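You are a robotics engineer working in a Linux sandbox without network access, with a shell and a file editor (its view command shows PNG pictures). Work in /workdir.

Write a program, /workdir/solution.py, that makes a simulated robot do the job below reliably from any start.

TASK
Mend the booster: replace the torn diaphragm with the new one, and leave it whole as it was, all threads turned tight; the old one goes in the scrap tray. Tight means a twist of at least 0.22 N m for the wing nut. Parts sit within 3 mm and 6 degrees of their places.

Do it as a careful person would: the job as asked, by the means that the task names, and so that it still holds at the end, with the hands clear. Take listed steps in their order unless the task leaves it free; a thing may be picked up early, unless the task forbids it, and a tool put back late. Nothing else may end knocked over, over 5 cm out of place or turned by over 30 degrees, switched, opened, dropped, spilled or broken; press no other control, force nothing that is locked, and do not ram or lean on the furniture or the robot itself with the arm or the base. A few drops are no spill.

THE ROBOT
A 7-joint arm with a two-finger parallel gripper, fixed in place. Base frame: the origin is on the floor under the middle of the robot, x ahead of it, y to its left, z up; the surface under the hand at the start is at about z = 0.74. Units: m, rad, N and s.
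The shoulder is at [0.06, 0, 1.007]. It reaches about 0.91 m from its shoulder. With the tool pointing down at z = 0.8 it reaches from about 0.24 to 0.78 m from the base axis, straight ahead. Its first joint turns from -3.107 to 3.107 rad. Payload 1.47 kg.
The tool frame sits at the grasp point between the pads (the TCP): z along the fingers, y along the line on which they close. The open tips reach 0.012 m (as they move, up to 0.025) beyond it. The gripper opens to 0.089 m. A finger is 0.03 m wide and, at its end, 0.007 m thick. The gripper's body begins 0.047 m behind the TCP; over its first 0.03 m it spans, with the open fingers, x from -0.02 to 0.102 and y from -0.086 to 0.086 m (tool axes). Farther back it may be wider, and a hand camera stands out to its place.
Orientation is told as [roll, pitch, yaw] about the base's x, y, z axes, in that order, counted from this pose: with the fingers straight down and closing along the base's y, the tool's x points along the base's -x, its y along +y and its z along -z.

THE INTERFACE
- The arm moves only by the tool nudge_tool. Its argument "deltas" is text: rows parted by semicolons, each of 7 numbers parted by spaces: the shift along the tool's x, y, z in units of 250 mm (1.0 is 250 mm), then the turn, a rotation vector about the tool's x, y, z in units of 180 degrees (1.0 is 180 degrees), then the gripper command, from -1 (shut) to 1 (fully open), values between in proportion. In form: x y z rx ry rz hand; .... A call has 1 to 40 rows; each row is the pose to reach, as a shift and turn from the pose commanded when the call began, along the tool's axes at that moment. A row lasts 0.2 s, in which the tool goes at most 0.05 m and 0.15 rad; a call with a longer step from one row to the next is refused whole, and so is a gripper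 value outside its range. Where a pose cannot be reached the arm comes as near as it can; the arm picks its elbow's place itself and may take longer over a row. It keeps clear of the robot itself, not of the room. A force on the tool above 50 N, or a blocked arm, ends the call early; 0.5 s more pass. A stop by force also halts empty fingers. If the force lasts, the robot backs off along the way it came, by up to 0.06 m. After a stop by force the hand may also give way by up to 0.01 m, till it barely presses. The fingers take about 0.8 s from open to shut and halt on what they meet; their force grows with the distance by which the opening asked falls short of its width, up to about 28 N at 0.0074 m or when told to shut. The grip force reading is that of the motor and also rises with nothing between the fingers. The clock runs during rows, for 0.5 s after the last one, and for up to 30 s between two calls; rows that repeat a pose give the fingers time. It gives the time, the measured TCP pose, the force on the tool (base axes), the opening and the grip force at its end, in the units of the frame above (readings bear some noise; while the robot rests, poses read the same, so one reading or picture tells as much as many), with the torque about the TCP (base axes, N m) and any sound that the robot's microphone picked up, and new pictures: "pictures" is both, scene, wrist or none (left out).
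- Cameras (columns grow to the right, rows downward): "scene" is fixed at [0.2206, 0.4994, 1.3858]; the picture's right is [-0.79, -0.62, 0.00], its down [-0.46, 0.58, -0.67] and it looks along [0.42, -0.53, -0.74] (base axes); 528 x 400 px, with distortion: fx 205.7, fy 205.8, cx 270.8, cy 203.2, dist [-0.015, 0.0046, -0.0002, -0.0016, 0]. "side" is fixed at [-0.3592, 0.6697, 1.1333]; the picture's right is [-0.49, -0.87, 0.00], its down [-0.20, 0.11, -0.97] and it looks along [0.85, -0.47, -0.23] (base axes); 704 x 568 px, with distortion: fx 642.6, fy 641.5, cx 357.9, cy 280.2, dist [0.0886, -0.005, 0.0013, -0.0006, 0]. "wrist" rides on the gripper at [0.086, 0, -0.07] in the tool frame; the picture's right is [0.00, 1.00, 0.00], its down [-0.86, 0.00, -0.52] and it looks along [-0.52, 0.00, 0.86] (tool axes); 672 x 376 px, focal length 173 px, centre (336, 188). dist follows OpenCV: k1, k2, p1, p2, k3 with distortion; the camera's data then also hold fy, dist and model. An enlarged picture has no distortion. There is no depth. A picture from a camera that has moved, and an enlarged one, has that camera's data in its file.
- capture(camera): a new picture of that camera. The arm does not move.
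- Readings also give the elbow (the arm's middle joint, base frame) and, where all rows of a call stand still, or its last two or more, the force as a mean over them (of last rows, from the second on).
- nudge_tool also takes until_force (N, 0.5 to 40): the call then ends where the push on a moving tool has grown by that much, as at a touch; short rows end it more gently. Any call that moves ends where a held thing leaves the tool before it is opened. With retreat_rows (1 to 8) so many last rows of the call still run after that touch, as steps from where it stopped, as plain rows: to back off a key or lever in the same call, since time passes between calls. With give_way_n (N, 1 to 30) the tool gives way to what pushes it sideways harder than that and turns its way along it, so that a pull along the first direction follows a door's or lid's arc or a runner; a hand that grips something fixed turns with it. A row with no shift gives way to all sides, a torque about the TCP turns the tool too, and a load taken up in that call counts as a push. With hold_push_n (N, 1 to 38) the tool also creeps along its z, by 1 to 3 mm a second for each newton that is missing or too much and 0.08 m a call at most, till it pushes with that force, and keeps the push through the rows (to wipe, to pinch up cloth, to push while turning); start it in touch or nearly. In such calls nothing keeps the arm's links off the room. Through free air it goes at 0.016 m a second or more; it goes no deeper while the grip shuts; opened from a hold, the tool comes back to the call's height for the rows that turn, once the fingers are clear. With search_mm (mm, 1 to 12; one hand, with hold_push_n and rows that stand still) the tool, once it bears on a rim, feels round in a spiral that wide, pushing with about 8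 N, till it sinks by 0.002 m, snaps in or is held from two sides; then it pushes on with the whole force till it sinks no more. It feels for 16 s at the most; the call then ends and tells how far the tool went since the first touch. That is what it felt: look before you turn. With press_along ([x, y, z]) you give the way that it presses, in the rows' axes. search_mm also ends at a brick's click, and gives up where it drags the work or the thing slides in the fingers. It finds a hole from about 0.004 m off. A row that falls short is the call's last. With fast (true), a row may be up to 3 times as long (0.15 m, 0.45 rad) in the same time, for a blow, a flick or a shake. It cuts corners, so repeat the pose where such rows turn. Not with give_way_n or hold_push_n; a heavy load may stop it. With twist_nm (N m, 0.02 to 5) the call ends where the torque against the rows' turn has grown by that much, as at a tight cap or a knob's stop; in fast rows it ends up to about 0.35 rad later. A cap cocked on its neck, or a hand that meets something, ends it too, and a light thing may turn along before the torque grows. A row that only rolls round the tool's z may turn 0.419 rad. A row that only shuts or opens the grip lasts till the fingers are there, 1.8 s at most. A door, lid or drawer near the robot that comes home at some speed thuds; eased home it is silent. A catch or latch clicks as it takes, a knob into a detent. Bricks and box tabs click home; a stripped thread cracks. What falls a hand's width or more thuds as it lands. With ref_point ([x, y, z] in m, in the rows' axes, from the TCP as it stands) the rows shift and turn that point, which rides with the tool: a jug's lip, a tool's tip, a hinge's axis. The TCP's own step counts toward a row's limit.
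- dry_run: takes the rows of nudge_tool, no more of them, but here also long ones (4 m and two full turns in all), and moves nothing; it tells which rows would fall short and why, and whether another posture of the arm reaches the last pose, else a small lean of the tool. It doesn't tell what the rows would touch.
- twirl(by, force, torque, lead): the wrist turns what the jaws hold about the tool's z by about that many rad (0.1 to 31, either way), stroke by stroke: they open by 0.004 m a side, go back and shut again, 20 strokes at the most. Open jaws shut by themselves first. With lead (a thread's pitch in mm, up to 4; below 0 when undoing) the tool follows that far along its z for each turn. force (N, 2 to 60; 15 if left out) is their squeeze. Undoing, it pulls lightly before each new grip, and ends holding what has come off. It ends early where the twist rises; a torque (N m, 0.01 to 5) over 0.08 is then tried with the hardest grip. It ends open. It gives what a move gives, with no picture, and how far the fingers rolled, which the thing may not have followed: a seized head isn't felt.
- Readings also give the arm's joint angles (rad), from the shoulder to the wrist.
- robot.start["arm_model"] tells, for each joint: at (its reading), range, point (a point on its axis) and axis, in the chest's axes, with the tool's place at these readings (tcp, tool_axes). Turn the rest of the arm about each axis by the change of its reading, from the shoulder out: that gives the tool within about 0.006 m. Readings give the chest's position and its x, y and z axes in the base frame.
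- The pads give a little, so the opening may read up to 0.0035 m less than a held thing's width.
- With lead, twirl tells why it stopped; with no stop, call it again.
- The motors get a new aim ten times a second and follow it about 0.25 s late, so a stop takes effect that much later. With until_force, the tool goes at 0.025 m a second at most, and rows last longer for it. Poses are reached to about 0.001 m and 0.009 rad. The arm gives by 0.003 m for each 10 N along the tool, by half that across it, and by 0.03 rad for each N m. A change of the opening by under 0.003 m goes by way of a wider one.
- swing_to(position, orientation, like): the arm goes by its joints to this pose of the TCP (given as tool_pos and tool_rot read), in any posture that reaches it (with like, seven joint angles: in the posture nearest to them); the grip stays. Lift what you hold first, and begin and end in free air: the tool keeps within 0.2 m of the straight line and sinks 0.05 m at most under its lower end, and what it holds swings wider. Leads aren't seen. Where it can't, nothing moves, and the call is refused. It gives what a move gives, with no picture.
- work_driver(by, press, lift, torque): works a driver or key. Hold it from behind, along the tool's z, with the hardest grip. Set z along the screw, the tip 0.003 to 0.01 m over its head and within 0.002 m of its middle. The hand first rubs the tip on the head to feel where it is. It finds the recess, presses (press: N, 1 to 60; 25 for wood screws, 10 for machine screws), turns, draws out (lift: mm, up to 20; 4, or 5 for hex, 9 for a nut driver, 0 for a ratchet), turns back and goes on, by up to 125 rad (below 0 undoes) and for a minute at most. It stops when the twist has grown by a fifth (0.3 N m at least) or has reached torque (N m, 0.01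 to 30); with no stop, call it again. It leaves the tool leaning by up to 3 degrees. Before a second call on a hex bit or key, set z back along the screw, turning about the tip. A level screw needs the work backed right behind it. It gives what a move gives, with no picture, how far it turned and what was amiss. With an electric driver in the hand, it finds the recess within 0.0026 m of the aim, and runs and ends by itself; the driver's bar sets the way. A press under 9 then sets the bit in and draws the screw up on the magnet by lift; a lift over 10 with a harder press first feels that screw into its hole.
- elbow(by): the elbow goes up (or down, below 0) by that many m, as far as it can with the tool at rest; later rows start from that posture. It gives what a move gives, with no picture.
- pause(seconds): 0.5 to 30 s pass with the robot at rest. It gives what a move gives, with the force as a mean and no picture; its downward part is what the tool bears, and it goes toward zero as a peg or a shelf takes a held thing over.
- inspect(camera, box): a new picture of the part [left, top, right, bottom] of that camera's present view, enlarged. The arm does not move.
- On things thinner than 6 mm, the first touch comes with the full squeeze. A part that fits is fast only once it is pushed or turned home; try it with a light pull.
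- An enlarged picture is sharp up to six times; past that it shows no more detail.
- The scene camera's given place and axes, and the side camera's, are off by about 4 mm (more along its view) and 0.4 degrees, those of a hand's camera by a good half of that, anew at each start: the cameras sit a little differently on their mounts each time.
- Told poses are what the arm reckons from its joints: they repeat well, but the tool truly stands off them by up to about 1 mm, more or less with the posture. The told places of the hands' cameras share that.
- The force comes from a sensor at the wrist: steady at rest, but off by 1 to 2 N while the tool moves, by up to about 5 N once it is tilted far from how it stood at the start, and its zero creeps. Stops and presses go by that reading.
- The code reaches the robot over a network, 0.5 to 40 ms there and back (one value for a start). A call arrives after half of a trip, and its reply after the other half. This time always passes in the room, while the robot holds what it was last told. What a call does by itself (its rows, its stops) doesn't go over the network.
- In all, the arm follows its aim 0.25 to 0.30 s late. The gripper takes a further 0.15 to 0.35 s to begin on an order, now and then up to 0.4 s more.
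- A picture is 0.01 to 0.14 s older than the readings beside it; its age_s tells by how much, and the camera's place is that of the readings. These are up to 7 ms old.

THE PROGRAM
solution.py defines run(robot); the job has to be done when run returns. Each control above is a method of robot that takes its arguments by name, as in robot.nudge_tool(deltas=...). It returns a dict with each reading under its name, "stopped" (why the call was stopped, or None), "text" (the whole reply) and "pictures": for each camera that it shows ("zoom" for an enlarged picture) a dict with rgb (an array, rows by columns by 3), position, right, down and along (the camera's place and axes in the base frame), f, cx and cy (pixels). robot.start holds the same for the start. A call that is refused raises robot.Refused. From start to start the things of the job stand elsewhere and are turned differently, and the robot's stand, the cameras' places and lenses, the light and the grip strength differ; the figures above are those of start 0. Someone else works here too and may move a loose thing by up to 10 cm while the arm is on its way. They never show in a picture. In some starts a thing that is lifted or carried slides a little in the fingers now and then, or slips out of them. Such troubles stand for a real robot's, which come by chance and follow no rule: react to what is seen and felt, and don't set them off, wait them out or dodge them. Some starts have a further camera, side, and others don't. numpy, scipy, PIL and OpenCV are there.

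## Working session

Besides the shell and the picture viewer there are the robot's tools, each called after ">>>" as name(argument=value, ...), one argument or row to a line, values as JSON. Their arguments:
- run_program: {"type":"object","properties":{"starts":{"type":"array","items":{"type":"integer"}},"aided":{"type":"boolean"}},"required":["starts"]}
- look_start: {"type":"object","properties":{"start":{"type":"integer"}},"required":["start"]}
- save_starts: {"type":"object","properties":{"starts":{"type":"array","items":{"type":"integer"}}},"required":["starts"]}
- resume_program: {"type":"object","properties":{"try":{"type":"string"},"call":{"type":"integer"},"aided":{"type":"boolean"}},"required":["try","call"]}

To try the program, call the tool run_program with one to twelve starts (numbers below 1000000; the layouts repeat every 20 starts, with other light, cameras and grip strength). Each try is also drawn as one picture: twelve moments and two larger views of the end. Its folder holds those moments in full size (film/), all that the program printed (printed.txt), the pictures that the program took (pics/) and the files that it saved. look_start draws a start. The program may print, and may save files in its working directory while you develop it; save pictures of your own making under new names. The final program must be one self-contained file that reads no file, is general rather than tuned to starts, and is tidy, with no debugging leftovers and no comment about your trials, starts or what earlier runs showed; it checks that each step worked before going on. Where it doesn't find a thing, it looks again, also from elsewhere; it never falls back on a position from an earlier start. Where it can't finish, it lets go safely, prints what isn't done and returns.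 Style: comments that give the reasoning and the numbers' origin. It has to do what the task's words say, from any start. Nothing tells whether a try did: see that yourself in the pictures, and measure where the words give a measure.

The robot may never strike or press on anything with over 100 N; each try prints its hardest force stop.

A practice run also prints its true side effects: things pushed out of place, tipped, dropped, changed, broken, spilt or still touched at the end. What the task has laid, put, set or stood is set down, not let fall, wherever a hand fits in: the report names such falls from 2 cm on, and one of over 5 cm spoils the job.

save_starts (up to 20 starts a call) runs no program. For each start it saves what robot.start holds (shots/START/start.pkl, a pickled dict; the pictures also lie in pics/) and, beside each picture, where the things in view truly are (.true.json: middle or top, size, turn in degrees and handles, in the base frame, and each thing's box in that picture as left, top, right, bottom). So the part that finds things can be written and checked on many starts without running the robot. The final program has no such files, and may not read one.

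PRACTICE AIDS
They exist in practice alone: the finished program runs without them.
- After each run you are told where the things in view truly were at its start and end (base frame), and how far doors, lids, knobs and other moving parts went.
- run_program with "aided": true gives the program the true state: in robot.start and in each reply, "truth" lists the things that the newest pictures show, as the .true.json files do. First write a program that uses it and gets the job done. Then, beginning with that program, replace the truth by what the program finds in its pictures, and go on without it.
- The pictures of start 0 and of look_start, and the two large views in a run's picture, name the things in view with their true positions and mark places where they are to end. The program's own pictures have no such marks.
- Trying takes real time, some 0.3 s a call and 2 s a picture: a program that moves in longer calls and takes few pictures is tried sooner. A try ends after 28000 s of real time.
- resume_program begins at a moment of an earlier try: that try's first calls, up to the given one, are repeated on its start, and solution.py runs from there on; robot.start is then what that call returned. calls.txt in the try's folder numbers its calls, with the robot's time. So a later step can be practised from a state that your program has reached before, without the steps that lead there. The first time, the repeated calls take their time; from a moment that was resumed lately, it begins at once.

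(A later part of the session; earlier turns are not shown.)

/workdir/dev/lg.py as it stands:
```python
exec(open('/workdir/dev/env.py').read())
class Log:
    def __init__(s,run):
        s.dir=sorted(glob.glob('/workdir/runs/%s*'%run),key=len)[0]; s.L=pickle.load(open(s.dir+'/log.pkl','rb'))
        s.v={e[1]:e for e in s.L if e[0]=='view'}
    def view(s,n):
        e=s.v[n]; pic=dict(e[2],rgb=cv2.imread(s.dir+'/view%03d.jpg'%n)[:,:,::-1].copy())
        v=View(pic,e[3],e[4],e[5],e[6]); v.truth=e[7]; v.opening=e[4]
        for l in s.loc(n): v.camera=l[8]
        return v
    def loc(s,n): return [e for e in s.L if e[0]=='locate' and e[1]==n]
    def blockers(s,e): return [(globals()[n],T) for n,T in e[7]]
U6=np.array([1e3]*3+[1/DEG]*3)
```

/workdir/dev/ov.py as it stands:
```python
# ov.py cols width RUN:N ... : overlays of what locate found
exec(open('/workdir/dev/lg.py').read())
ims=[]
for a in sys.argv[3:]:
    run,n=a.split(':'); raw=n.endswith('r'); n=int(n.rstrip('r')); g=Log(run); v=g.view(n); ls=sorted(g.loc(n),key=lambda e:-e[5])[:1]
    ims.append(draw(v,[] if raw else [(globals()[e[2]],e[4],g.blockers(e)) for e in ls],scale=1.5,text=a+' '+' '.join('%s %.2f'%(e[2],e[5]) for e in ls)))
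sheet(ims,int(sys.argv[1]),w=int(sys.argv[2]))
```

View /workdir/v/a.png

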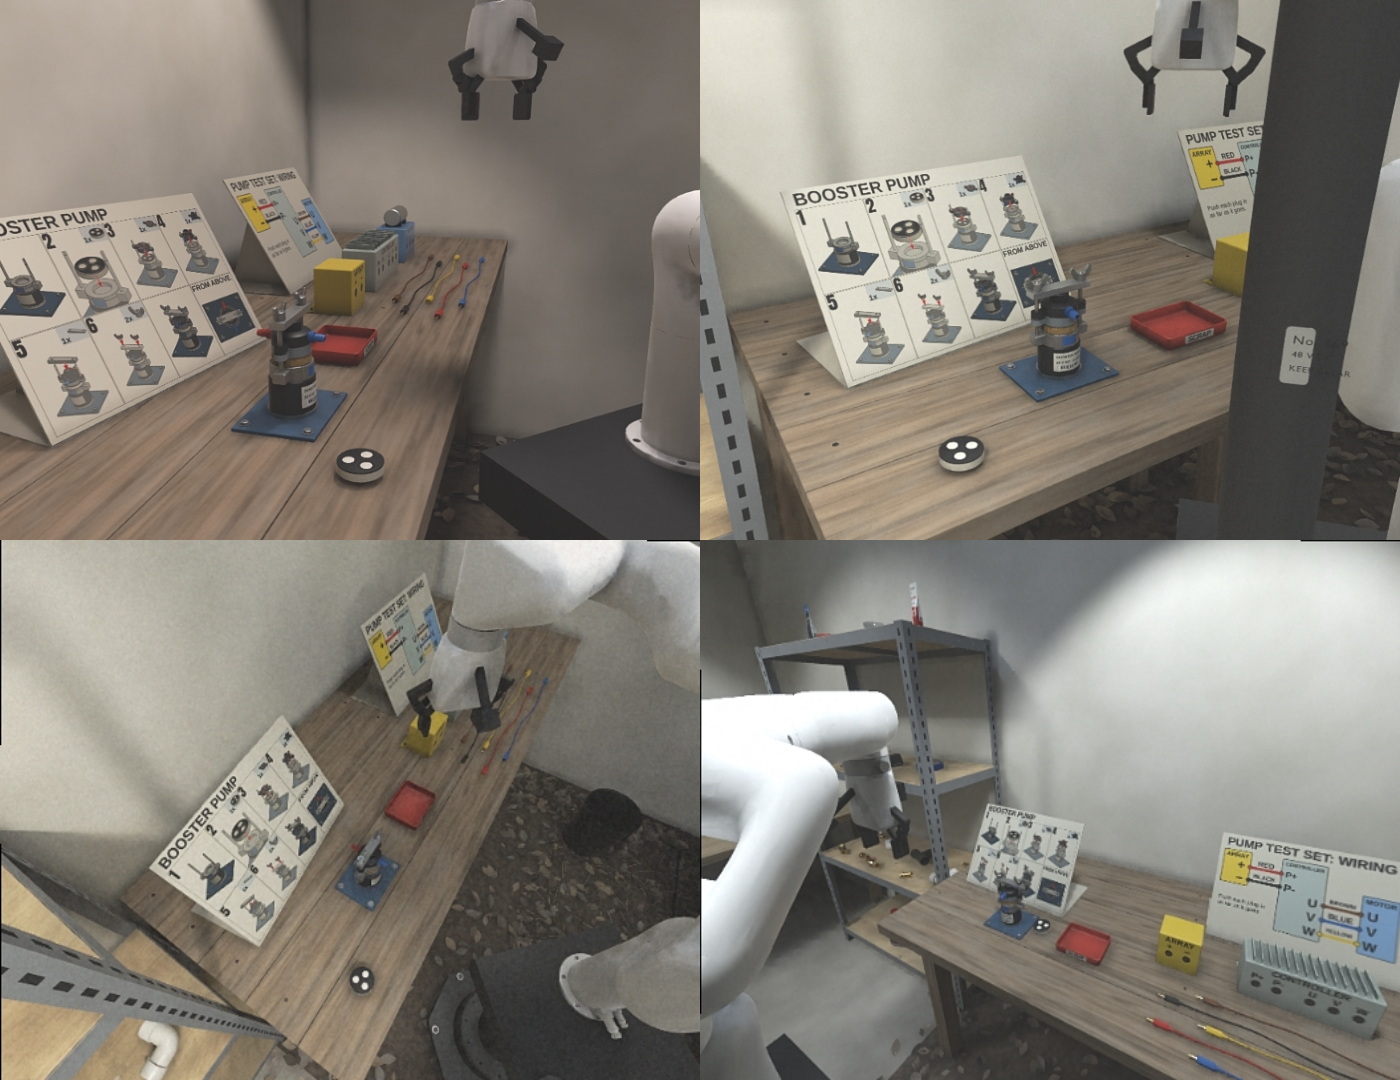

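View /workdir/v/b.png

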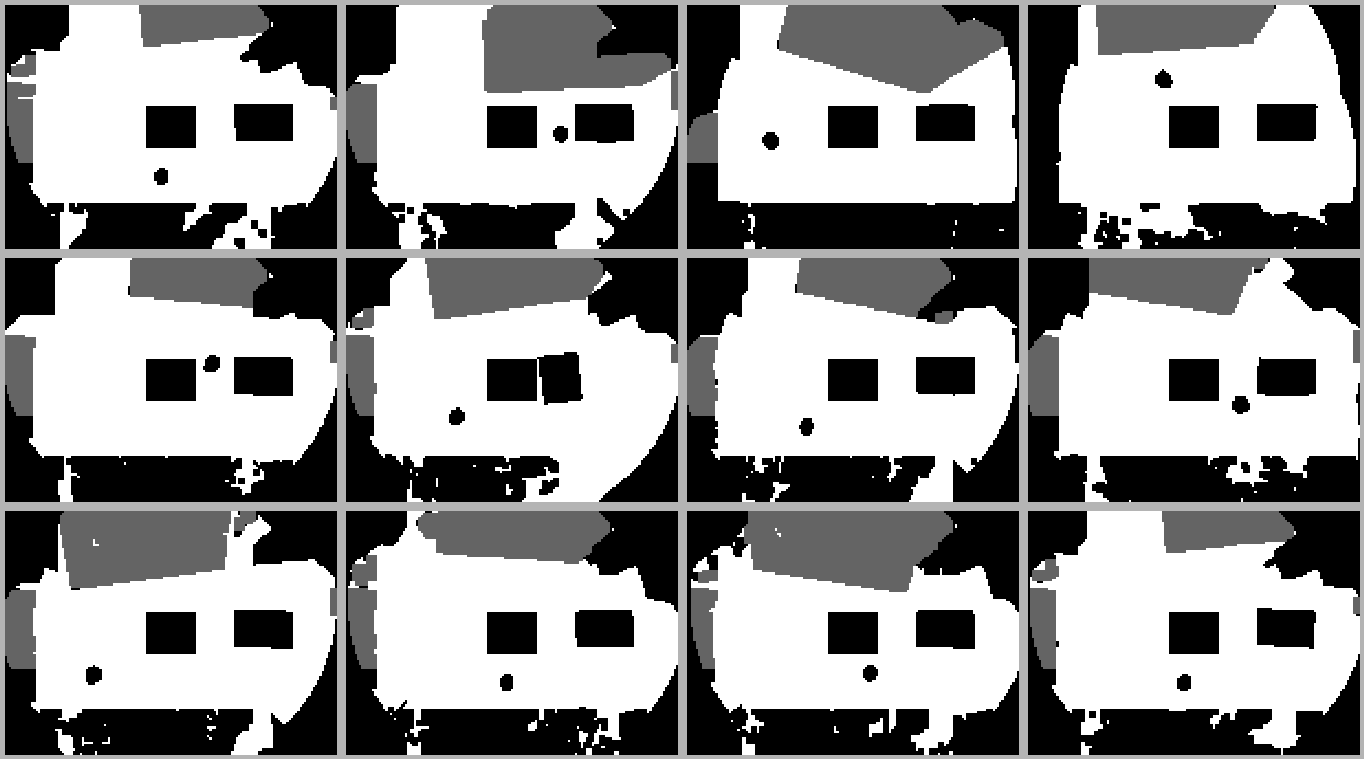

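```bash
cd /workdir; grep TRAY runs/018_start30/log.txt | cut -c1-150; for r in runs/018_start* runs/022_start*; do echo $r $(grep "TRAY" $r/log.txt | tail -2 | sed 's/.*OUTLINE //; s/ moved/ mv/' | cut -c1-52); done;  python3 dev/ov.py 2 700 018_start30:37 018_start30:40 2>&1 | tail -3
```

```text
  30.2 c14      locate v3 TRAY_OUTLINE (235.5 9.1 0.0 y-0.1 t0.0) q0.60 moved [-4.47  1.14  0.    0.    0.   -0.11]
  30.2 c14      locate v3 TRAY_OUTLINE (209.3 13.0 0.0 y-0.7 t0.0) q0.60 moved [ 1.26 -2.95  0.    0.    0.   -0.72]
  30.2 c14      locate v5 TRAY_OUTLINE (238.6 9.2 0.0 y-0.2 t0.0) q0.60 moved [-1.38  1.25  0.    0.    0.   -0.2 ]
 425.6 c206       locate v37 TRAY_OUTLINE (221.2 9.5 0.0 y-0.4 t0.0) q0.73 moved [12.02 -3.35  0.    0.    0.    0.37]
 440.5 c215     locate v40 TRAY_OUTLINE (231.7 9.6 0.0 y-0.1 t0.0) q0.56 moved [10.48  0.09  0.    0.    0.    0.21]
runs/018_start24 (239.9 10.6 0.0 y-0.1 t0.0) q0.79 mv [ 0.66 -0.39 0 (239.9 11.3 0.0 y-0.1 t0.0) q0.76 mv [-0. 0.69 0
runs/018_start25 (238.3 9.1 0.0 y0.1 t0.0) q0.65 mv [-1.75 1.09 0. (217.7 14.3 0.0 y-0.1 t0.0) q0.57 mv [ 9.69 -1.75 0
runs/018_start26 (239.6 9.5 0.0 y0.0 t0.0) q0.82 mv [-0.17 -0.45 0. (239.8 9.5 0.0 y-0.1 t0.0) q0.72 mv [ 0.28 -0.05 0.
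runs/018_start27 (237.0 10.2 0.0 y0.5 t0.0) q0.63 mv [-3.01 2.18 0. (259.6 9.8 0.0 y-0.0 t0.0) q0.51 mv [-12.42 1.83
runs/018_start28 (236.4 10.0 0.0 y-0.0 t0.0) q0.79 mv [-0.67 0.35 0 (240.1 9.9 0.0 y-0.3 t0.0) q0.69 mv [ 3.68 -0.16 0.
runs/018_start29 (239.6 9.9 0.0 y-0.1 t0.0) q0.85 mv [-0.78 -1.02 0. (240.0 10.2 0.0 y-0.1 t0.0) q0.65 mv [ 0.41 0.32 0
runs/018_start30 (221.2 9.5 0.0 y-0.4 t0.0) q0.73 mv [12.02 -3.35 0. (231.7 9.6 0.0 y-0.1 t0.0) q0.56 mv [10.48 0.09 0.
runs/018_start31 (240.4 10.2 0.0 y-0.0 t0.0) q0.80 mv [ 1.03 -0.22 0 (240.6 10.2 0.0 y0.1 t0.0) q0.79 mv [0.26 0.01 0.
runs/018_start32 (239.9 10.0 0.0 y0.1 t0.0) q0.82 mv [ 0.9 -1.27 0. (240.1 9.8 0.0 y-0.1 t0.0) q0.61 mv [ 0.23 -0.16 0.
runs/018_start33 (239.8 11.9 0.0 y-0.0 t0.0) q0.79 mv [1.71 1.1 0. (239.8 12.2 0.0 y-0.2 t0.0) q0.66 mv [-0.07 0.34 0
runs/018_start34 (240.1 10.7 0.0 y-0.1 t0.0) q0.85 mv [ 4.61 -0.71 0 (239.6 11.1 0.0 y-0.1 t0.0) q0.81 mv [-0.53 0.44 0
runs/018_start35 (240.0 9.6 0.0 y0.1 t0.0) q0.80 mv [ 2.89 -1.8 0. (239.7 9.7 0.0 y0.0 t0.0) q0.66 mv [-0.28 0.09 0.
runs/022_start25 (240.0 10.2 0.0 y0.1 t0.0) q0.79 mv [ 0.07 -1.72 0. (240.1 10.2 0.0 y0.0 t0.0) q0.76 mv [ 0.13 -0.03 0.
runs/022_start27 (239.6 10.4 0.0 y-0.0 t0.0) q0.83 mv [ 1.33 -0.96 0 (239.7 10.2 0.0 y-0.0 t0.0) q0.69 mv [ 0.05 -0.19 0
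runs/022_start36 (239.6 11.2 0.0 y0.1 t0.0) q0.76 mv [ 0.16 1.71 0. (239.4 11.1 0.0 y-0.1 t0.0) q0.74 mv [-0.13 -0.03 0
runs/022_start37 (240.3 9.6 0.0 y-0.0 t0.0) q0.79 mv [ 2.4 -0.69 0. (240.0 9.5 0.0 y-0.1 t0.0) q0.71 mv [-0.33 -0.11 0.
runs/022_start38 (239.5 10.1 0.0 y0.2 t0.0) q0.76 mv [ 0.75 -0.55 0. (239.4 9.4 0.0 y-0.0 t0.0) q0.70 mv [-0.05 -0.64 0.
runs/022_start39 (129.0 4.1 0.0 y96.7 t0.0) q0.45 mv [-0.08 0.4 0. (128.9 4.2 0.0 y96.7 t0.0) q0.45 mv [0.08 0.14 0.
runs/022_start40 (239.6 10.3 0.0 y-0.1 t0.0) q0.82 mv [ 0.58 -1.29 0 (239.4 10.2 0.0 y-0.1 t0.0) q0.70 mv [-0.24 -0.13 0
runs/022_start41 (239.5 9.8 0.0 y-0.1 t0.0) q0.81 mv [0.06 2.45 0. (239.5 9.9 0.0 y-0.1 t0.0) q0.77 mv [ 0. 0.07 0.
runs/022_start42 (239.9 9.9 0.0 y-0.0 t0.0) q0.84 mv [ 1.54 -0.13 0. (239.9 9.6 0.0 y-0.1 t0.0) q0.75 mv [-0.03 -0.24 0.
runs/022_start43 (239.8 10.7 0.0 y0.0 t0.0) q0.76 mv [ 0.35 -0.57 0. (239.8 10.6 0.0 y-0.0 t0.0) q0.73 mv [-0.03 -0.12 0
runs/022_start44 (239.8 10.1 0.0 y-0.1 t0.0) q0.81 mv [ 0.92 -0.26 0 (239.8 9.8 0.0 y-0.2 t0.0) q0.72 mv [-0.03 -0.29 0.
runs/022_start45 (234.9 11.8 0.0 y0.3 t0.0) q0.60 mv [-2.12 -2.39 0. (240.3 11.7 0.0 y-0.1 t0.0) q0.70 mv [ 5.4 -0.15 0
```

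View /workdir/v/a.png

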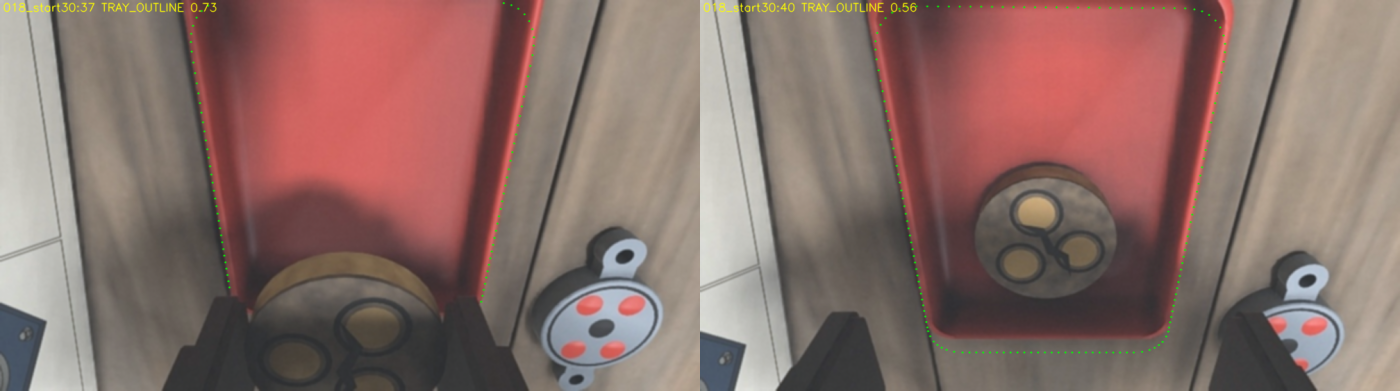

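```bash
cd /workdir; ls; wc -l src/*.py; cat src/a_geometry.py
```

```text
dev
pics
runs
shots
solution.py
src
start0
v
  207 src/a_geometry.py
   97 src/b_models.py
  217 src/c_vision.py
  154 src/d_arm.py
  447 src/e_bench.py
  556 src/f_job.py
 1678 total
import contextlib
import copy
import functools
import itertools

import cv2
import numpy as np
from scipy.spatial import ConvexHull
from scipy.spatial.transform import Rotation

MM = 0.001
DEG = np.pi / 180


# --------------------------------------------------------------------------------------
# Poses are 4 x 4 matrices.
# --------------------------------------------------------------------------------------

def pose(x=0.0, y=0.0, z=0.0, yaw=0.0):
    c, s = np.cos(yaw), np.sin(yaw)
    return np.array([[c, -s, 0, x], [s, c, 0, y], [0, 0, 1, z], [0, 0, 0, 1.0]])


def step(six):
    """The pose of a shift and a rotation vector; many of them give many poses."""
    six = np.asarray(six, float)
    out = np.zeros(six.shape[:-1] + (4, 4))
    out[..., :3, :3] = Rotation.from_rotvec(six[..., 3:]).as_matrix()
    out[..., :3, 3] = six[..., :3]
    out[..., 3, 3] = 1
    return out


def unstep(T):
    return np.r_[T[:3, 3], Rotation.from_matrix(T[:3, :3]).as_rotvec()]


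def inv(T):
    return np.linalg.inv(T)


def apply(T, points):
    return np.asarray(points) @ T[:3, :3].T + T[:3, 3]


def raised(T, by):
    return pose(z=by) @ T


def at_height(T, z):
    return raised(T, z - T[2, 3])


def yaw_of(T):
    return np.arctan2(T[1, 0], T[0, 0])


def tilt_of(T):
    return np.arccos(np.clip(T[2, 2], -1, 1))


def level(T):
    """The upright pose nearest to T."""
    return pose(*T[:3, 3], np.arctan2(T[1, 0] - T[0, 1], T[0, 0] + T[1, 1]))


def leaning(angle):
    """A turn about y; above 0 it lifts the hand's camera."""
    return step([0, 0, 0, 0, angle, 0])


def gap(A, B):
    """How far apart two poses are, seen from above."""
    return float(np.hypot(*(A[:2, 3] - B[:2, 3])))


def apart(poses, least=0.08):
    """Those of the poses that do not lie near an earlier one."""
    given = []
    for T in poses:
        if all(gap(T, other) > least for other in given):
            given.append(T)
            yield T


def wrap(angle, period=2 * np.pi):
    return (angle + period / 2) % period - period / 2


def grid(*axes):
    return np.stack(np.meshgrid(*axes, indexing="ij"), -1).reshape(-1, len(axes))


def span(half, pitch):
    n = int(round(half / pitch))
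    return np.arange(-n, n + 1) * pitch


# --------------------------------------------------------------------------------------
# Shapes serve both to fit outlines to pictures and to keep the hand clear of things.
# --------------------------------------------------------------------------------------

def ring(r, z, x=0.0, y=0.0):
    n = 4 * int(np.clip(r, 4, 12))
    a = np.arange(n) * 2 * np.pi / n
    return np.c_[x + r * np.cos(a), y + r * np.sin(a), np.full(n, float(z))]


def lathe(*profile, x=0.0, y=0.0):
    """A round solid from its (radius, height) pairs."""
    return np.vstack([ring(r, z, x, y) for r, z in profile])


def block(xs, ys, zs):
    return grid(xs, ys, zs).astype(float)


def rounded(half_x, half_y, r, z):
    """The outline of a rectangle with round corners."""
    a = np.radians([q + k for q in (0, 90, 180, 270) for k in (1, 22, 45, 68, 89)])
    x, y = np.cos(a), np.sin(a)
    return np.c_[np.sign(x) * (half_x - r) + r * x, np.sign(y) * (half_y - r) + r * y, np.full(len(a), float(z))]


def both(*clouds):
    """Each cloud of points, and the same half a turn round."""
    return [c * s for c in clouds for s in ([1, 1, 1], [-1, -1, 1])]


class Shape:
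    """Convex solids (point clouds) with closed lines and coloured spots on them, all given in mm."""

    def __init__(self, solids, lines=(), tints=None, contrast=1.0, pitch=1.5):
        self.solids, self.lines, self.contrast = list(solids), list(lines), contrast
        self.tints = {name: np.asarray(spots, float) for name, spots in (tints or {}).items()}
        self.corners = np.vstack(self.solids) * MM
        self.radius = np.hypot(*self.corners[:, :2].T).max()
        self.planes, edges = [], []
        for cloud in self.solids:
            hull = ConvexHull(cloud)
            normals = hull.equations[:, :3]
            self.planes.append(np.unique(np.round(hull.equations * [1, 1, 1, MM], 7), axis=0))
            for i, k in itertools.product(range(len(normals)), range(3)):
                j = hull.neighbors[i, k]
                if j > i and normals[i] @ normals[j] < 0.9999:
                    edges.append((*cloud[np.delete(hull.simplices[i], k)], normals[i], normals[j]))
        for line in self.lines:
            edges += [(a, b, np.zeros(3), np.zeros(3)) for a, b in zip(line, np.roll(line, 1, 0))]
        rows = []
        for a, b, left, right in edges:
            length = np.linalg.norm(b - a)
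            n = max(1, int(round(length / pitch)))
            rows += [np.r_[(a + (b - a) * (k + 0.5) / n) * MM, (b - a) / n * MM, left, right] for k in range(n)]
        rows = np.array(rows)
        # An edge shows only where no other solid lies against it or covers it.
        at, out = rows[:, :3], 0.3 * MM
        beside = [at + out * (a - 0.3 * b) for a, b in ((rows[:, 6:9], rows[:, 9:]), (rows[:, 9:], rows[:, 6:9]))]
        covered = np.minimum(*map(self.distance, beside)) < -0.01 * MM
        rows = rows[~covered & (self.distance(at) > -0.2 * MM)]
        self.points, self.runs, self.left, self.right = np.split(rows, 4, axis=1)

    def seen_from(self, T):
        """The same shape in other axes, in which its pose is T."""
        moved, turn = copy.copy(self), T[:3, :3].T
        moved.corners, moved.points = apply(T, self.corners), apply(T, self.points)
        moved.runs, moved.left, moved.right = self.runs @ turn, self.left @ turn, self.right @ turn
        moved.planes = [p @ inv(T) for p in self.planes]
        moved.tints = {name: apply(T, spots * MM) / MM for name, spots in self.tints.items()}
        return moved

    def lowest(self, T):
        return (self.corners @ T[2, :3]).min() + T[2, 3]

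    def footing(self, T):
        """The upright pose right under the middle of the shape at T."""
        corners = apply(T, self.corners)
        return pose(*(corners.min(0) + corners.max(0))[:2] / 2, self.lowest(T))

    def toppled(self, T):
        """Where the shape comes to lie when it tips from T onto its underside."""
        corners = apply(T, self.corners)
        pivot = corners[corners[:, 2].argmin()]
        return pose(*pivot, yaw_of(level(T))) @ pose(*-apply(inv(T), pivot)[:2])

    def distance(self, points):
        """A lower bound of the distance from each point to the shape; below 0 inside."""
        return np.min([(points @ p[:, :3].T + p[:, 3]).max(1) for p in self.planes], axis=0)

    def hides(self, points, eye, skin=0.15 * MM):
        """Which points the shape, less a thin skin, hides from the eye."""
        hidden = np.zeros(len(points), bool)
        for p in self.planes:
            start = points @ p[:, :3].T + p[:, 3] + skin
            rate = (eye - points) @ p[:, :3].T + 1e-12
            cross = -start / rate
            enter = np.where(rate < 0, cross, 0).max(1).clip(0, None)
            leave = np.where(rate > 0, cross, 1).min(1).clip(None, 1)
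            hidden |= enter < leave
        return hidden

    def outline(self, eye):
        """Which edge points show from the eye: silhouettes, folds of over 35 degrees, and lines."""
        ray = eye - self.points
        left, right = (ray * self.left).sum(1), (ray * self.right).sum(1)
        fold = (self.left * self.right).sum(1) < np.cos(35 * DEG)
        shown = np.flatnonzero((left * right < 0) | (fold & (left >= 0) & (right >= 0)))
        return shown[~self.hides(self.points[shown], eye)]
```

```bash
cd /workdir; cat src/b_models.py
```

```text
# --------------------------------------------------------------------------------------
# The things and the hand. Sizes (mm) were measured by fitting outlines to close pictures
# taken from several sides. Each thing's origin is the middle of its underside, and its
# x runs along the line of the studs.
# --------------------------------------------------------------------------------------

STUD = 36          # the studs stand this far to either side of the pump's axis
STUD_TOP = 158.8
PISTONS = np.array([(13 * np.cos(a), 13 * np.sin(a)) for a in np.radians([90, 210, 330])])


def lugs(low, high):
    return both(lathe((8.5, low), (8.5, high), x=STUD), block((22, STUD), (-7, 7), (low, high)))


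def barb(*profile):
    return lathe(*profile)[:, [0, 2, 1]] + [0, 0, 9.7]


def diaphragm(colour, contrast):
    on, between = np.c_[PISTONS, [18] * 3], np.c_[-1.3 * PISTONS, [18] * 3]
    return Shape([lathe((26, 6.4), (26, 16.6), (25, 17.5), (23, 18)), lathe((16, 0), (16, 6.4))],
                 [ring(6.55, 18, x, y) for x, y in PISTONS], {colour: on, "light": on, "dark": between}, contrast)


def joined(*placed, **looks):
    """One shape from (shape, x, z) triples."""
    return Shape([solid + [x, 0, z] for shape, x, z in placed for solid in shape.solids],
                 [line + [x, 0, z] for shape, x, z in placed for line in shape.lines], **looks)


BODY = Shape([block((-69.8, 69.8), (-54.8, 54.8), (0, 5.7)), lathe((28.5, 5.7), (28.5, 78.5))]
             + both(*(lathe((7.2, 5.7), (7.2, 7.7), x=57, y=y) for y in (-42, 42)),
                    block((26, 44.7), (-9, 9), (62.8, 75)),
                    lathe((3, 75), (3, STUD_TOP - 1.3), (2, STUD_TOP), x=STUD)),
             [ring(17.1, 78.5)], pitch=2.5)

NEW_DIAPHRAGM = diaphragm("white", contrast=1.0)     # white pistons on black
OLD_DIAPHRAGM = diaphragm("ochre", contrast=0.15)    # ochre pistons on brown

VALVES = [(x, y, 14) for x in (-13, 13) for y in (-9, 9)]
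PLATE = Shape([lathe((26, 0), (26, 14))] + lugs(3, 11),
              both(ring(3.65, 11, STUD)) + [ring(r, 14) for r in (5.55, 22.1, 23.6)]
              + [ring(5.55, z, x, y) for x, y, z in VALVES], tints={"red": VALVES})

HEAD = Shape([lathe((26, 0), (26, 15.7), (23.5, 18.2), (19, 20.9), (14, 22)), lathe((14, 16), (14, 31.8))]
             + lugs(0.6, 8.6) + both(barb((7.6, 22), (7.6, 33.5)), barb((5.7, 33.5), (5.7, 39), (4.3, 46))),
             both(ring(3.65, 8.6, STUD)),
             tints={"red": [(0, y, 12) for y in (31, 36, 41)], "blue": [(0, -y, 12) for y in (31, 36, 41)]})

BAR = Shape([block((-46.9, 46.9), (-9.9, 9.9), (0, 10))], both(ring(3.85, 10, STUD)))

WING = np.array([(x, y, z) for y in (-1.8, 1.8)
                 for x, z in ((6, 2), (11, 3), (18, 12), (17.4, 20.3), (13.4, 21.3), (6.8, 11.4))])
NUT = Shape([lathe((7.55, 0), (7.55, 10.3), (6.95, 11.4))] + both(WING), [ring(3.4, 11.4)], pitch=1.0)

# Of the smooth tray only the silhouette shows; its walls matter to the fingers alone.
TRAY = Shape(both(block((-64, 64), (47.5, 50.5), (0, 24)), block((62.5, 66), (-49, 49), (0, 24)))
             + [block((-63, 63), (-48, 48), (0, 4))], pitch=3)
TRAY_OUTLINE = Shape([np.vstack([rounded(66.5 - inset, 51 - inset, 12.5 - inset, z)
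                                 for inset, z in ((2, 0), (0, 21), (0.6, 22.5), (1.8, 23.3), (3, 23.5))])],
                     pitch=3, tints={"red": np.c_[grid((-48, 0, 48), (-34, 34)), [12] * 6]})
TRAY_FLOOR = 4 * MM

# Heights of the parts' undersides over the bench when the pump is whole.
SEATS = {"diaphragm": 72, "plate": 90, "head": 104, "bar": 136, "nut": 146}
WHOLE_PUMP = joined((BODY, 0, 0), (OLD_DIAPHRAGM, 0, SEATS["diaphragm"]), (PLATE, 0, SEATS["plate"]),
                    (HEAD, 0, SEATS["head"]), (BAR, 0, SEATS["bar"]), pitch=2.5,
                    tints={"blue": [(x, y, 6) for x in (-62, -40, 40, 62) for y in (-28, 28)]
                           + [(x, y, 6) for x in (-30, 0, 30) for y in (-47, 47)]})

# The hand's frame is the tool's, turned upright: z points up, the jaws close along y, and
# the camera stands out on the -x side.
FLIP = np.diag([-1.0, 1, -1, 1])
OPEN = 0.0888


def tip_reach(opening):
    """How far the fingertips reach beyond the TCP; the fingers swing on links of 55 mm."""
    def swing(width):
        return np.sqrt(0.055 ** 2 - (width / 2 - 0.0089) ** 2)
    return 0.012 + swing(opening) - swing(OPEN)


@functools.lru_cache(None)
def hand_shape(opening_mm, whole):
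    """The fingers and the palm, which hide things from the camera; if whole, also the rest of the hand."""
    y, tip, share = opening_mm / 2, -tip_reach(opening_mm * MM) / MM, opening_mm * MM / OPEN
    link = np.vstack([block((-14, 14), (y + 3, y + 19), (tip + 38, tip + 52)),
                      block((-14, 14), (52 + 34 * share,), (37 + 28 * share,)), block((-14, 14), (12, 50), (70,))])
    solids = both(block((-15.5, 15.5), (y, y + 6.5), (tip, tip + 40)),
                  block((-10, 10), (y + 6, y + 14), (tip + 9, tip + 45)), link)
    solids.append(np.vstack([block((-22, 22), (-51, 51), (45,)), block((-37, 37), (-51, 51), (150,))]))
    if whole:
        solids += [block((33, 56), (-25, 25), (80, 116)), block((-110, -75), (-13, 13), (63, 96)),
                   block((-85, -37), (-13, 13), (88, 125)), lathe((45, 150), (45, 295))]
    return Shape(solids, pitch=6)
```

```bash
cd /workdir; cat src/c_vision.py
```

```text
# --------------------------------------------------------------------------------------
# Vision: outlines of the shapes, fitted to the edges in the hand camera's pictures.
# --------------------------------------------------------------------------------------

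DARK = 20.0        # grey levels added before taking ratios, so that grain in the dark counts little
FAINT = 0.03       # a change of brightness per pixel that is as likely wood grain as an edge
GRAIN = 0.05       # the same for the coarse search, per width of its blur
FINE = 0.6 * MM    # how closely the shapes match the things
# From logarithms of red, green and blue to 0 (not that colour) .. 1. The bench has r - g up to 0.2.
# Old pistons have r - b of 0.32 or more, new ones of 0.12 or less.
TINTS = {"red": lambda r, g, b: (r - g - 0.3) / 0.2, "blue": lambda r, g, b: (b - r - 0.05) / 0.2,
         "ochre": lambda r, g, b: (r - b - 0.18) / 0.1, "white": lambda r, g, b: (b - r + 0.28) / 0.1}


def score(found):
    """Of a pose and how well it fits, the latter."""
    return found[1]


def sample(image, pixels):
    """The image at rows of pixel places; nought outside it."""
    pixels = np.ascontiguousarray(pixels, np.float32)
    parts = np.array_split(pixels, len(pixels) // 30000 + 1)
    return np.concatenate([cv2.remap(image, part, None, cv2.INTER_LINEAR) for part in parts])


class View:
    """One picture of the hand camera, white-balanced, with the hand's pose at the time."""

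    def __init__(self, picture, hand, opening, mount, white):
        self.smooth = cv2.GaussianBlur((picture["rgb"] / white).astype(np.float32), (0, 0), 0.9)
        self.f, self.centre = picture["f"], np.array([picture["cx"], picture["cy"]])
        self.hand, self.camera = hand, hand @ mount
        self.fingers = (hand_shape(round(opening / MM), False), hand)

    def pixels(self, points):
        """Where points, given in the camera's axes, lie in the picture."""
        return self.centre + self.f * points[..., :2] / np.maximum(points[..., 2:], 1e-3)

    def project(self, points):
        return self.pixels(apply(inv(self.camera), points))

    def inside(self, pixels, margin=2):
        return ((pixels >= margin) & (pixels < np.array(self.smooth.shape[1::-1]) - 1 - margin)).all(-1)

    def free_sight(self, points, blockers=()):
        """Which points of the room lie in the picture with neither the hand nor a blocker before them."""
        seen = self.inside(self.project(points))
        for shape, T in (self.fingers, *blockers):
            back = inv(T)
            seen[seen] = ~shape.hides(apply(back, points[seen]), apply(back, self.camera[:3, 3]), skin=-0.3 * MM)
        return seen

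    def outline(self, shape, T, blockers=()):
        shown = shape.outline(apply(inv(T), self.camera[:3, 3]))
        return shown[self.free_sight(apply(T, shape.points[shown]), blockers)]

    def share_seen(self, shape, T, blockers):
        return len(self.outline(shape, T, blockers)) / max(len(shape.outline(apply(inv(T), self.camera[:3, 3]))), 1)

    def edges_near(self, shape, shown, to_camera, reach):
        """Look across each outline point for the likeliest edge within reach (m).

        Gives the normals, the places found, each point's share of the outline's length,
        how clear its edge is (0 to 1), and the size of a pixel (m)."""
        points = apply(to_camera, shape.points[shown])
        at = self.pixels(points)
        run = self.pixels(apply(to_camera, shape.points[shown] + shape.runs[shown])) - at
        length = np.linalg.norm(run, axis=1) + 1e-9
        along = run / length[:, None]
        normal = along[:, ::-1] * [1, -1]
        pixel = np.median(points[:, 2]) / self.f
        wide = max(reach / pixel, 1.5)
        offsets = span(wide + 1.5, 0.5)
        line = at[:, None] + offsets[:, None] * normal[:, None]
        profile = np.mean([sample(self.smooth, line + k * along[:, None]) for k in (-1.5, 0, 1.5)], axis=0)
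        slope = np.linalg.norm(profile[:, 2:] - profile[:, :-2], axis=2)
        contrast = slope / (profile[:, 1:-1].mean(2) + DARK)
        before, here, after = slope[:, :-2], slope[:, 1:-1], slope[:, 2:]
        clear = contrast[:, 1:-1] ** 2 / (contrast[:, 1:-1] ** 2 + FAINT ** 2) * ((here >= before) & (here > after))
        best = (clear * np.exp(-0.5 * (offsets[2:-2] / (0.7 * wide)) ** 2)).argmax(1)
        a, b, c, clear = (v[np.arange(len(best)), best] for v in (before, here, after, clear))
        offset = offsets[2:-2][best] + np.clip(0.25 * (a - c) / np.minimum(a - 2 * b + c, -1e-6), -0.25, 0.25)
        return normal, at + offset[:, None] * normal, length / length.sum(), clear, pixel

    def directions(self, blur):
        """Each pixel's edge direction as a doubled-angle vector: long at a clear edge, short in clutter."""
        light = np.log(cv2.GaussianBlur(self.smooth, (0, 0), 0.4 * blur) + DARK)
        gx, gy = (cv2.Sobel(light, cv2.CV_32F, *order) * blur / 8 for order in ((1, 0), (0, 1)))
        xx, yy, xy = (cv2.GaussianBlur(v.sum(2), (0, 0), 0.7 * blur) for v in (gx * gx, gy * gy, gx * gy))
        return np.dstack([yy - xx, -2 * xy]) / (xx + yy + GRAIN ** 2)[..., None]

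    def tint_match(self, shape, poses):
        """How well (0 to 1) the picture has the shape's colours where each pose puts them."""
        to_camera = (inv(self.camera) @ poses).astype(np.float32)
        match, light = np.ones(len(poses)), {}
        for name, spots in shape.tints.items():
            at = self.pixels(spots * MM @ to_camera[:, :3, :3].transpose(0, 2, 1) + to_camera[:, None, :3, 3])
            r, g, b = np.log(sample(self.smooth, at) + 5).transpose(2, 0, 1)
            if name in TINTS:
                match = np.minimum(match, np.clip(TINTS[name](r, g, b), 0, 1).mean(1))
            else:
                light[name] = np.median(g, axis=1)
                match *= self.inside(at).all(1)
        if light:
            match = np.minimum(match, np.clip((light["light"] - light["dark"]) / shape.contrast, 0, 1))
        return match

    def scan(self, shape, poses, pitch, blockers=None):
        """Score (-1 to 1) poses that lie about pitch (m) apart by how well the outline runs along edges.

        With blockers, even an empty list, what they and the fingers hide is left out."""
        to_camera = (inv(self.camera) @ poses).astype(np.float32)
        field = self.directions(max(0.6 * pitch * self.f / np.median(to_camera[:, 2, 3]), 1.0))
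        # Poses that are seen from about the same side share one outline.
        eyes = -np.einsum("nji,nj->ni", to_camera[:, :3, :3], to_camera[:, :3, 3])
        sides = np.round(4 * eyes / np.linalg.norm(eyes, axis=1, keepdims=True)) @ [1, 9, 81]
        scores = np.full(len(poses), -1.0)
        for side in np.unique(sides):
            group = np.flatnonzero(sides == side)
            typical = group[np.linalg.norm(eyes[group] - eyes[group].mean(0), axis=1).argmin()]
            shown = shape.outline(eyes[typical]) if blockers is None else self.outline(shape, poses[typical], blockers)
            if len(shown) < 12:
                continue
            length = np.cumsum(np.linalg.norm(shape.runs[shown], axis=1))
            shown = shown[np.searchsorted(length, np.linspace(0, length[-1], 122)[1:-1])]
            points, runs = shape.points[shown].astype(np.float32), shape.runs[shown].astype(np.float32)
            for chunk in np.array_split(group, len(group) // 2000 + 1):
                turn = to_camera[chunk, :3, :3].transpose(0, 2, 1)
                p, t = points @ turn + to_camera[chunk, None, :3, 3], runs @ turn
                dx, dy = (t[..., k] * p[..., 2] - p[..., k] * t[..., 2] for k in (0, 1))
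                found = sample(field, self.pixels(p))
                scores[chunk] = ((found[..., 0] * (dx * dx - dy * dy) + found[..., 1] * 2 * dx * dy)
                                 / (dx * dx + dy * dy + 1e-20)).mean(1)
        return scores

    def candidates(self, shape, poses, pitch, count):
        """The likeliest few of many poses, each at a place of its own."""
        poses = poses[self.inside(self.project(poses[:, :3, 3]))]
        match = self.tint_match(shape, poses) if len(poses) else np.zeros(0)
        poses, match = poses[match > 0.3], match[match > 0.3]
        if not len(poses):
            return []
        return peaks(poses, self.scan(shape, poses, pitch) + 0.3 * match, count, 4 * pitch)

    def locate(self, shape, T, slack, blockers=(), tries=4):
        """The shape's pose within slack of T (along and about its own axes), and how well (0 to 1) it fits."""
        slack = np.array(slack, float)
        lever = np.r_[1, 1, 1, [0.6 * shape.radius] * 3]
        left, guesses = slack * lever, [T]
        for pitch in np.array([3.2, 1.6, 0.8]) * MM:
            if left.max() > 2.5 * pitch or pitch < MM:
                steps = step(grid(*(span(half, pitch) for half in left)) / lever)
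                poses = np.concatenate([guess @ steps for guess in guesses])
                scores = self.scan(shape, poses, pitch, blockers) + 0.2 * self.tint_match(shape, poses)
                guesses = peaks(poses, scores + 1, tries, 2.5 * pitch, lever[3])
                left = np.minimum(left, 1.5 * pitch)

        def refined(guess):
            U, support, _ = fit(shape, [self], guess, np.minimum(slack, 2 * MM / lever), 1.2 * MM, blockers)
            return U, support * min(1.0, 0.3 + 2 * self.tint_match(shape, U[None])[0])

        # The coarse score is blunt along the line of sight, so the fine fit has the last word.
        expected, found = refined(T), max(map(refined, guesses), key=score, default=(T, 0))
        return found if found[1] > expected[1] + 0.02 else expected


def peaks(poses, scores, count, apart, lever=0.0):
    """The best-scoring few poses that lie well apart; a turn counts as its arc at the lever's end."""
    best, scores = [], scores.copy()
    while len(best) < count and scores.max() > 0:
        best.append(poses[scores.argmax()])
        change = (poses - best[-1])[:, :3] * [0.7 * lever, 0.7 * lever, 0.7 * lever, 1]
        scores[np.linalg.norm(change, axis=(1, 2)) < apart] = 0
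    return best


def fit(shape, views, T, slack, reach, blockers=(), mount_slack=(0,) * 6):
    """Move T till the shape's outline lies on the edges of all views.

    slack says how far T may be off along and about its own axes (0: not at all), reach
    how far off an edge may lie at first. With mount_slack the camera's mount is fitted too.
    Gives the pose, the share of the outline that has an edge, and the mount's correction."""
    slack = np.r_[slack, mount_slack]
    free = np.flatnonzero(slack)
    x = np.zeros(12)

    def to_camera(view, x):
        return inv(view.camera @ step(x[6:])) @ T @ step(x[:6])

    support = 0.0
    for radius in np.r_[np.geomspace(reach, FINE, 4), FINE]:
        found = []
        for view in views:
            shown = view.outline(shape, view.camera @ to_camera(view, x), blockers)
            if len(shown) >= 12:
                found.append((view, shape.points[shown], *view.edges_near(shape, shown, to_camera(view, x), radius)))
        if not found:
            return T, 0.0, np.eye(4)

        def misses(x):
            return np.concatenate([((view.pixels(apply(to_camera(view, x), points)) - edge) * normal).sum(1) * pixel
                                   for view, points, normal, edge, _, _, pixel in found])

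        share = np.concatenate([f[4] * f[5] for f in found])
        pixel = np.concatenate([np.full(len(f[1]), f[6]) for f in found])
        scatter = np.maximum(0.3 * radius, 0.5 * pixel)
        for _ in range(3):
            miss = misses(x)
            slopes = np.stack([(misses(x + 1e-5 * np.eye(12)[k]) - miss) / 1e-5 for k in free], 1)
            # Neighbouring points err alike, so an outline counts as some 40 measures.
            weight = 40 * share / scatter ** 2 / (1 + (miss / scatter) ** 2) ** 2
            prior = slack[free] ** -2.0
            x[free] -= np.linalg.solve(slopes.T @ (slopes * weight[:, None]) + np.diag(prior),
                                       slopes.T @ (weight * miss) + prior * x[free])
        support = float(share @ np.exp(-0.5 * (misses(x) / (1.5 * scatter)) ** 2)) / len(found)
    return T @ step(x[:6]), support, step(x[6:])
```

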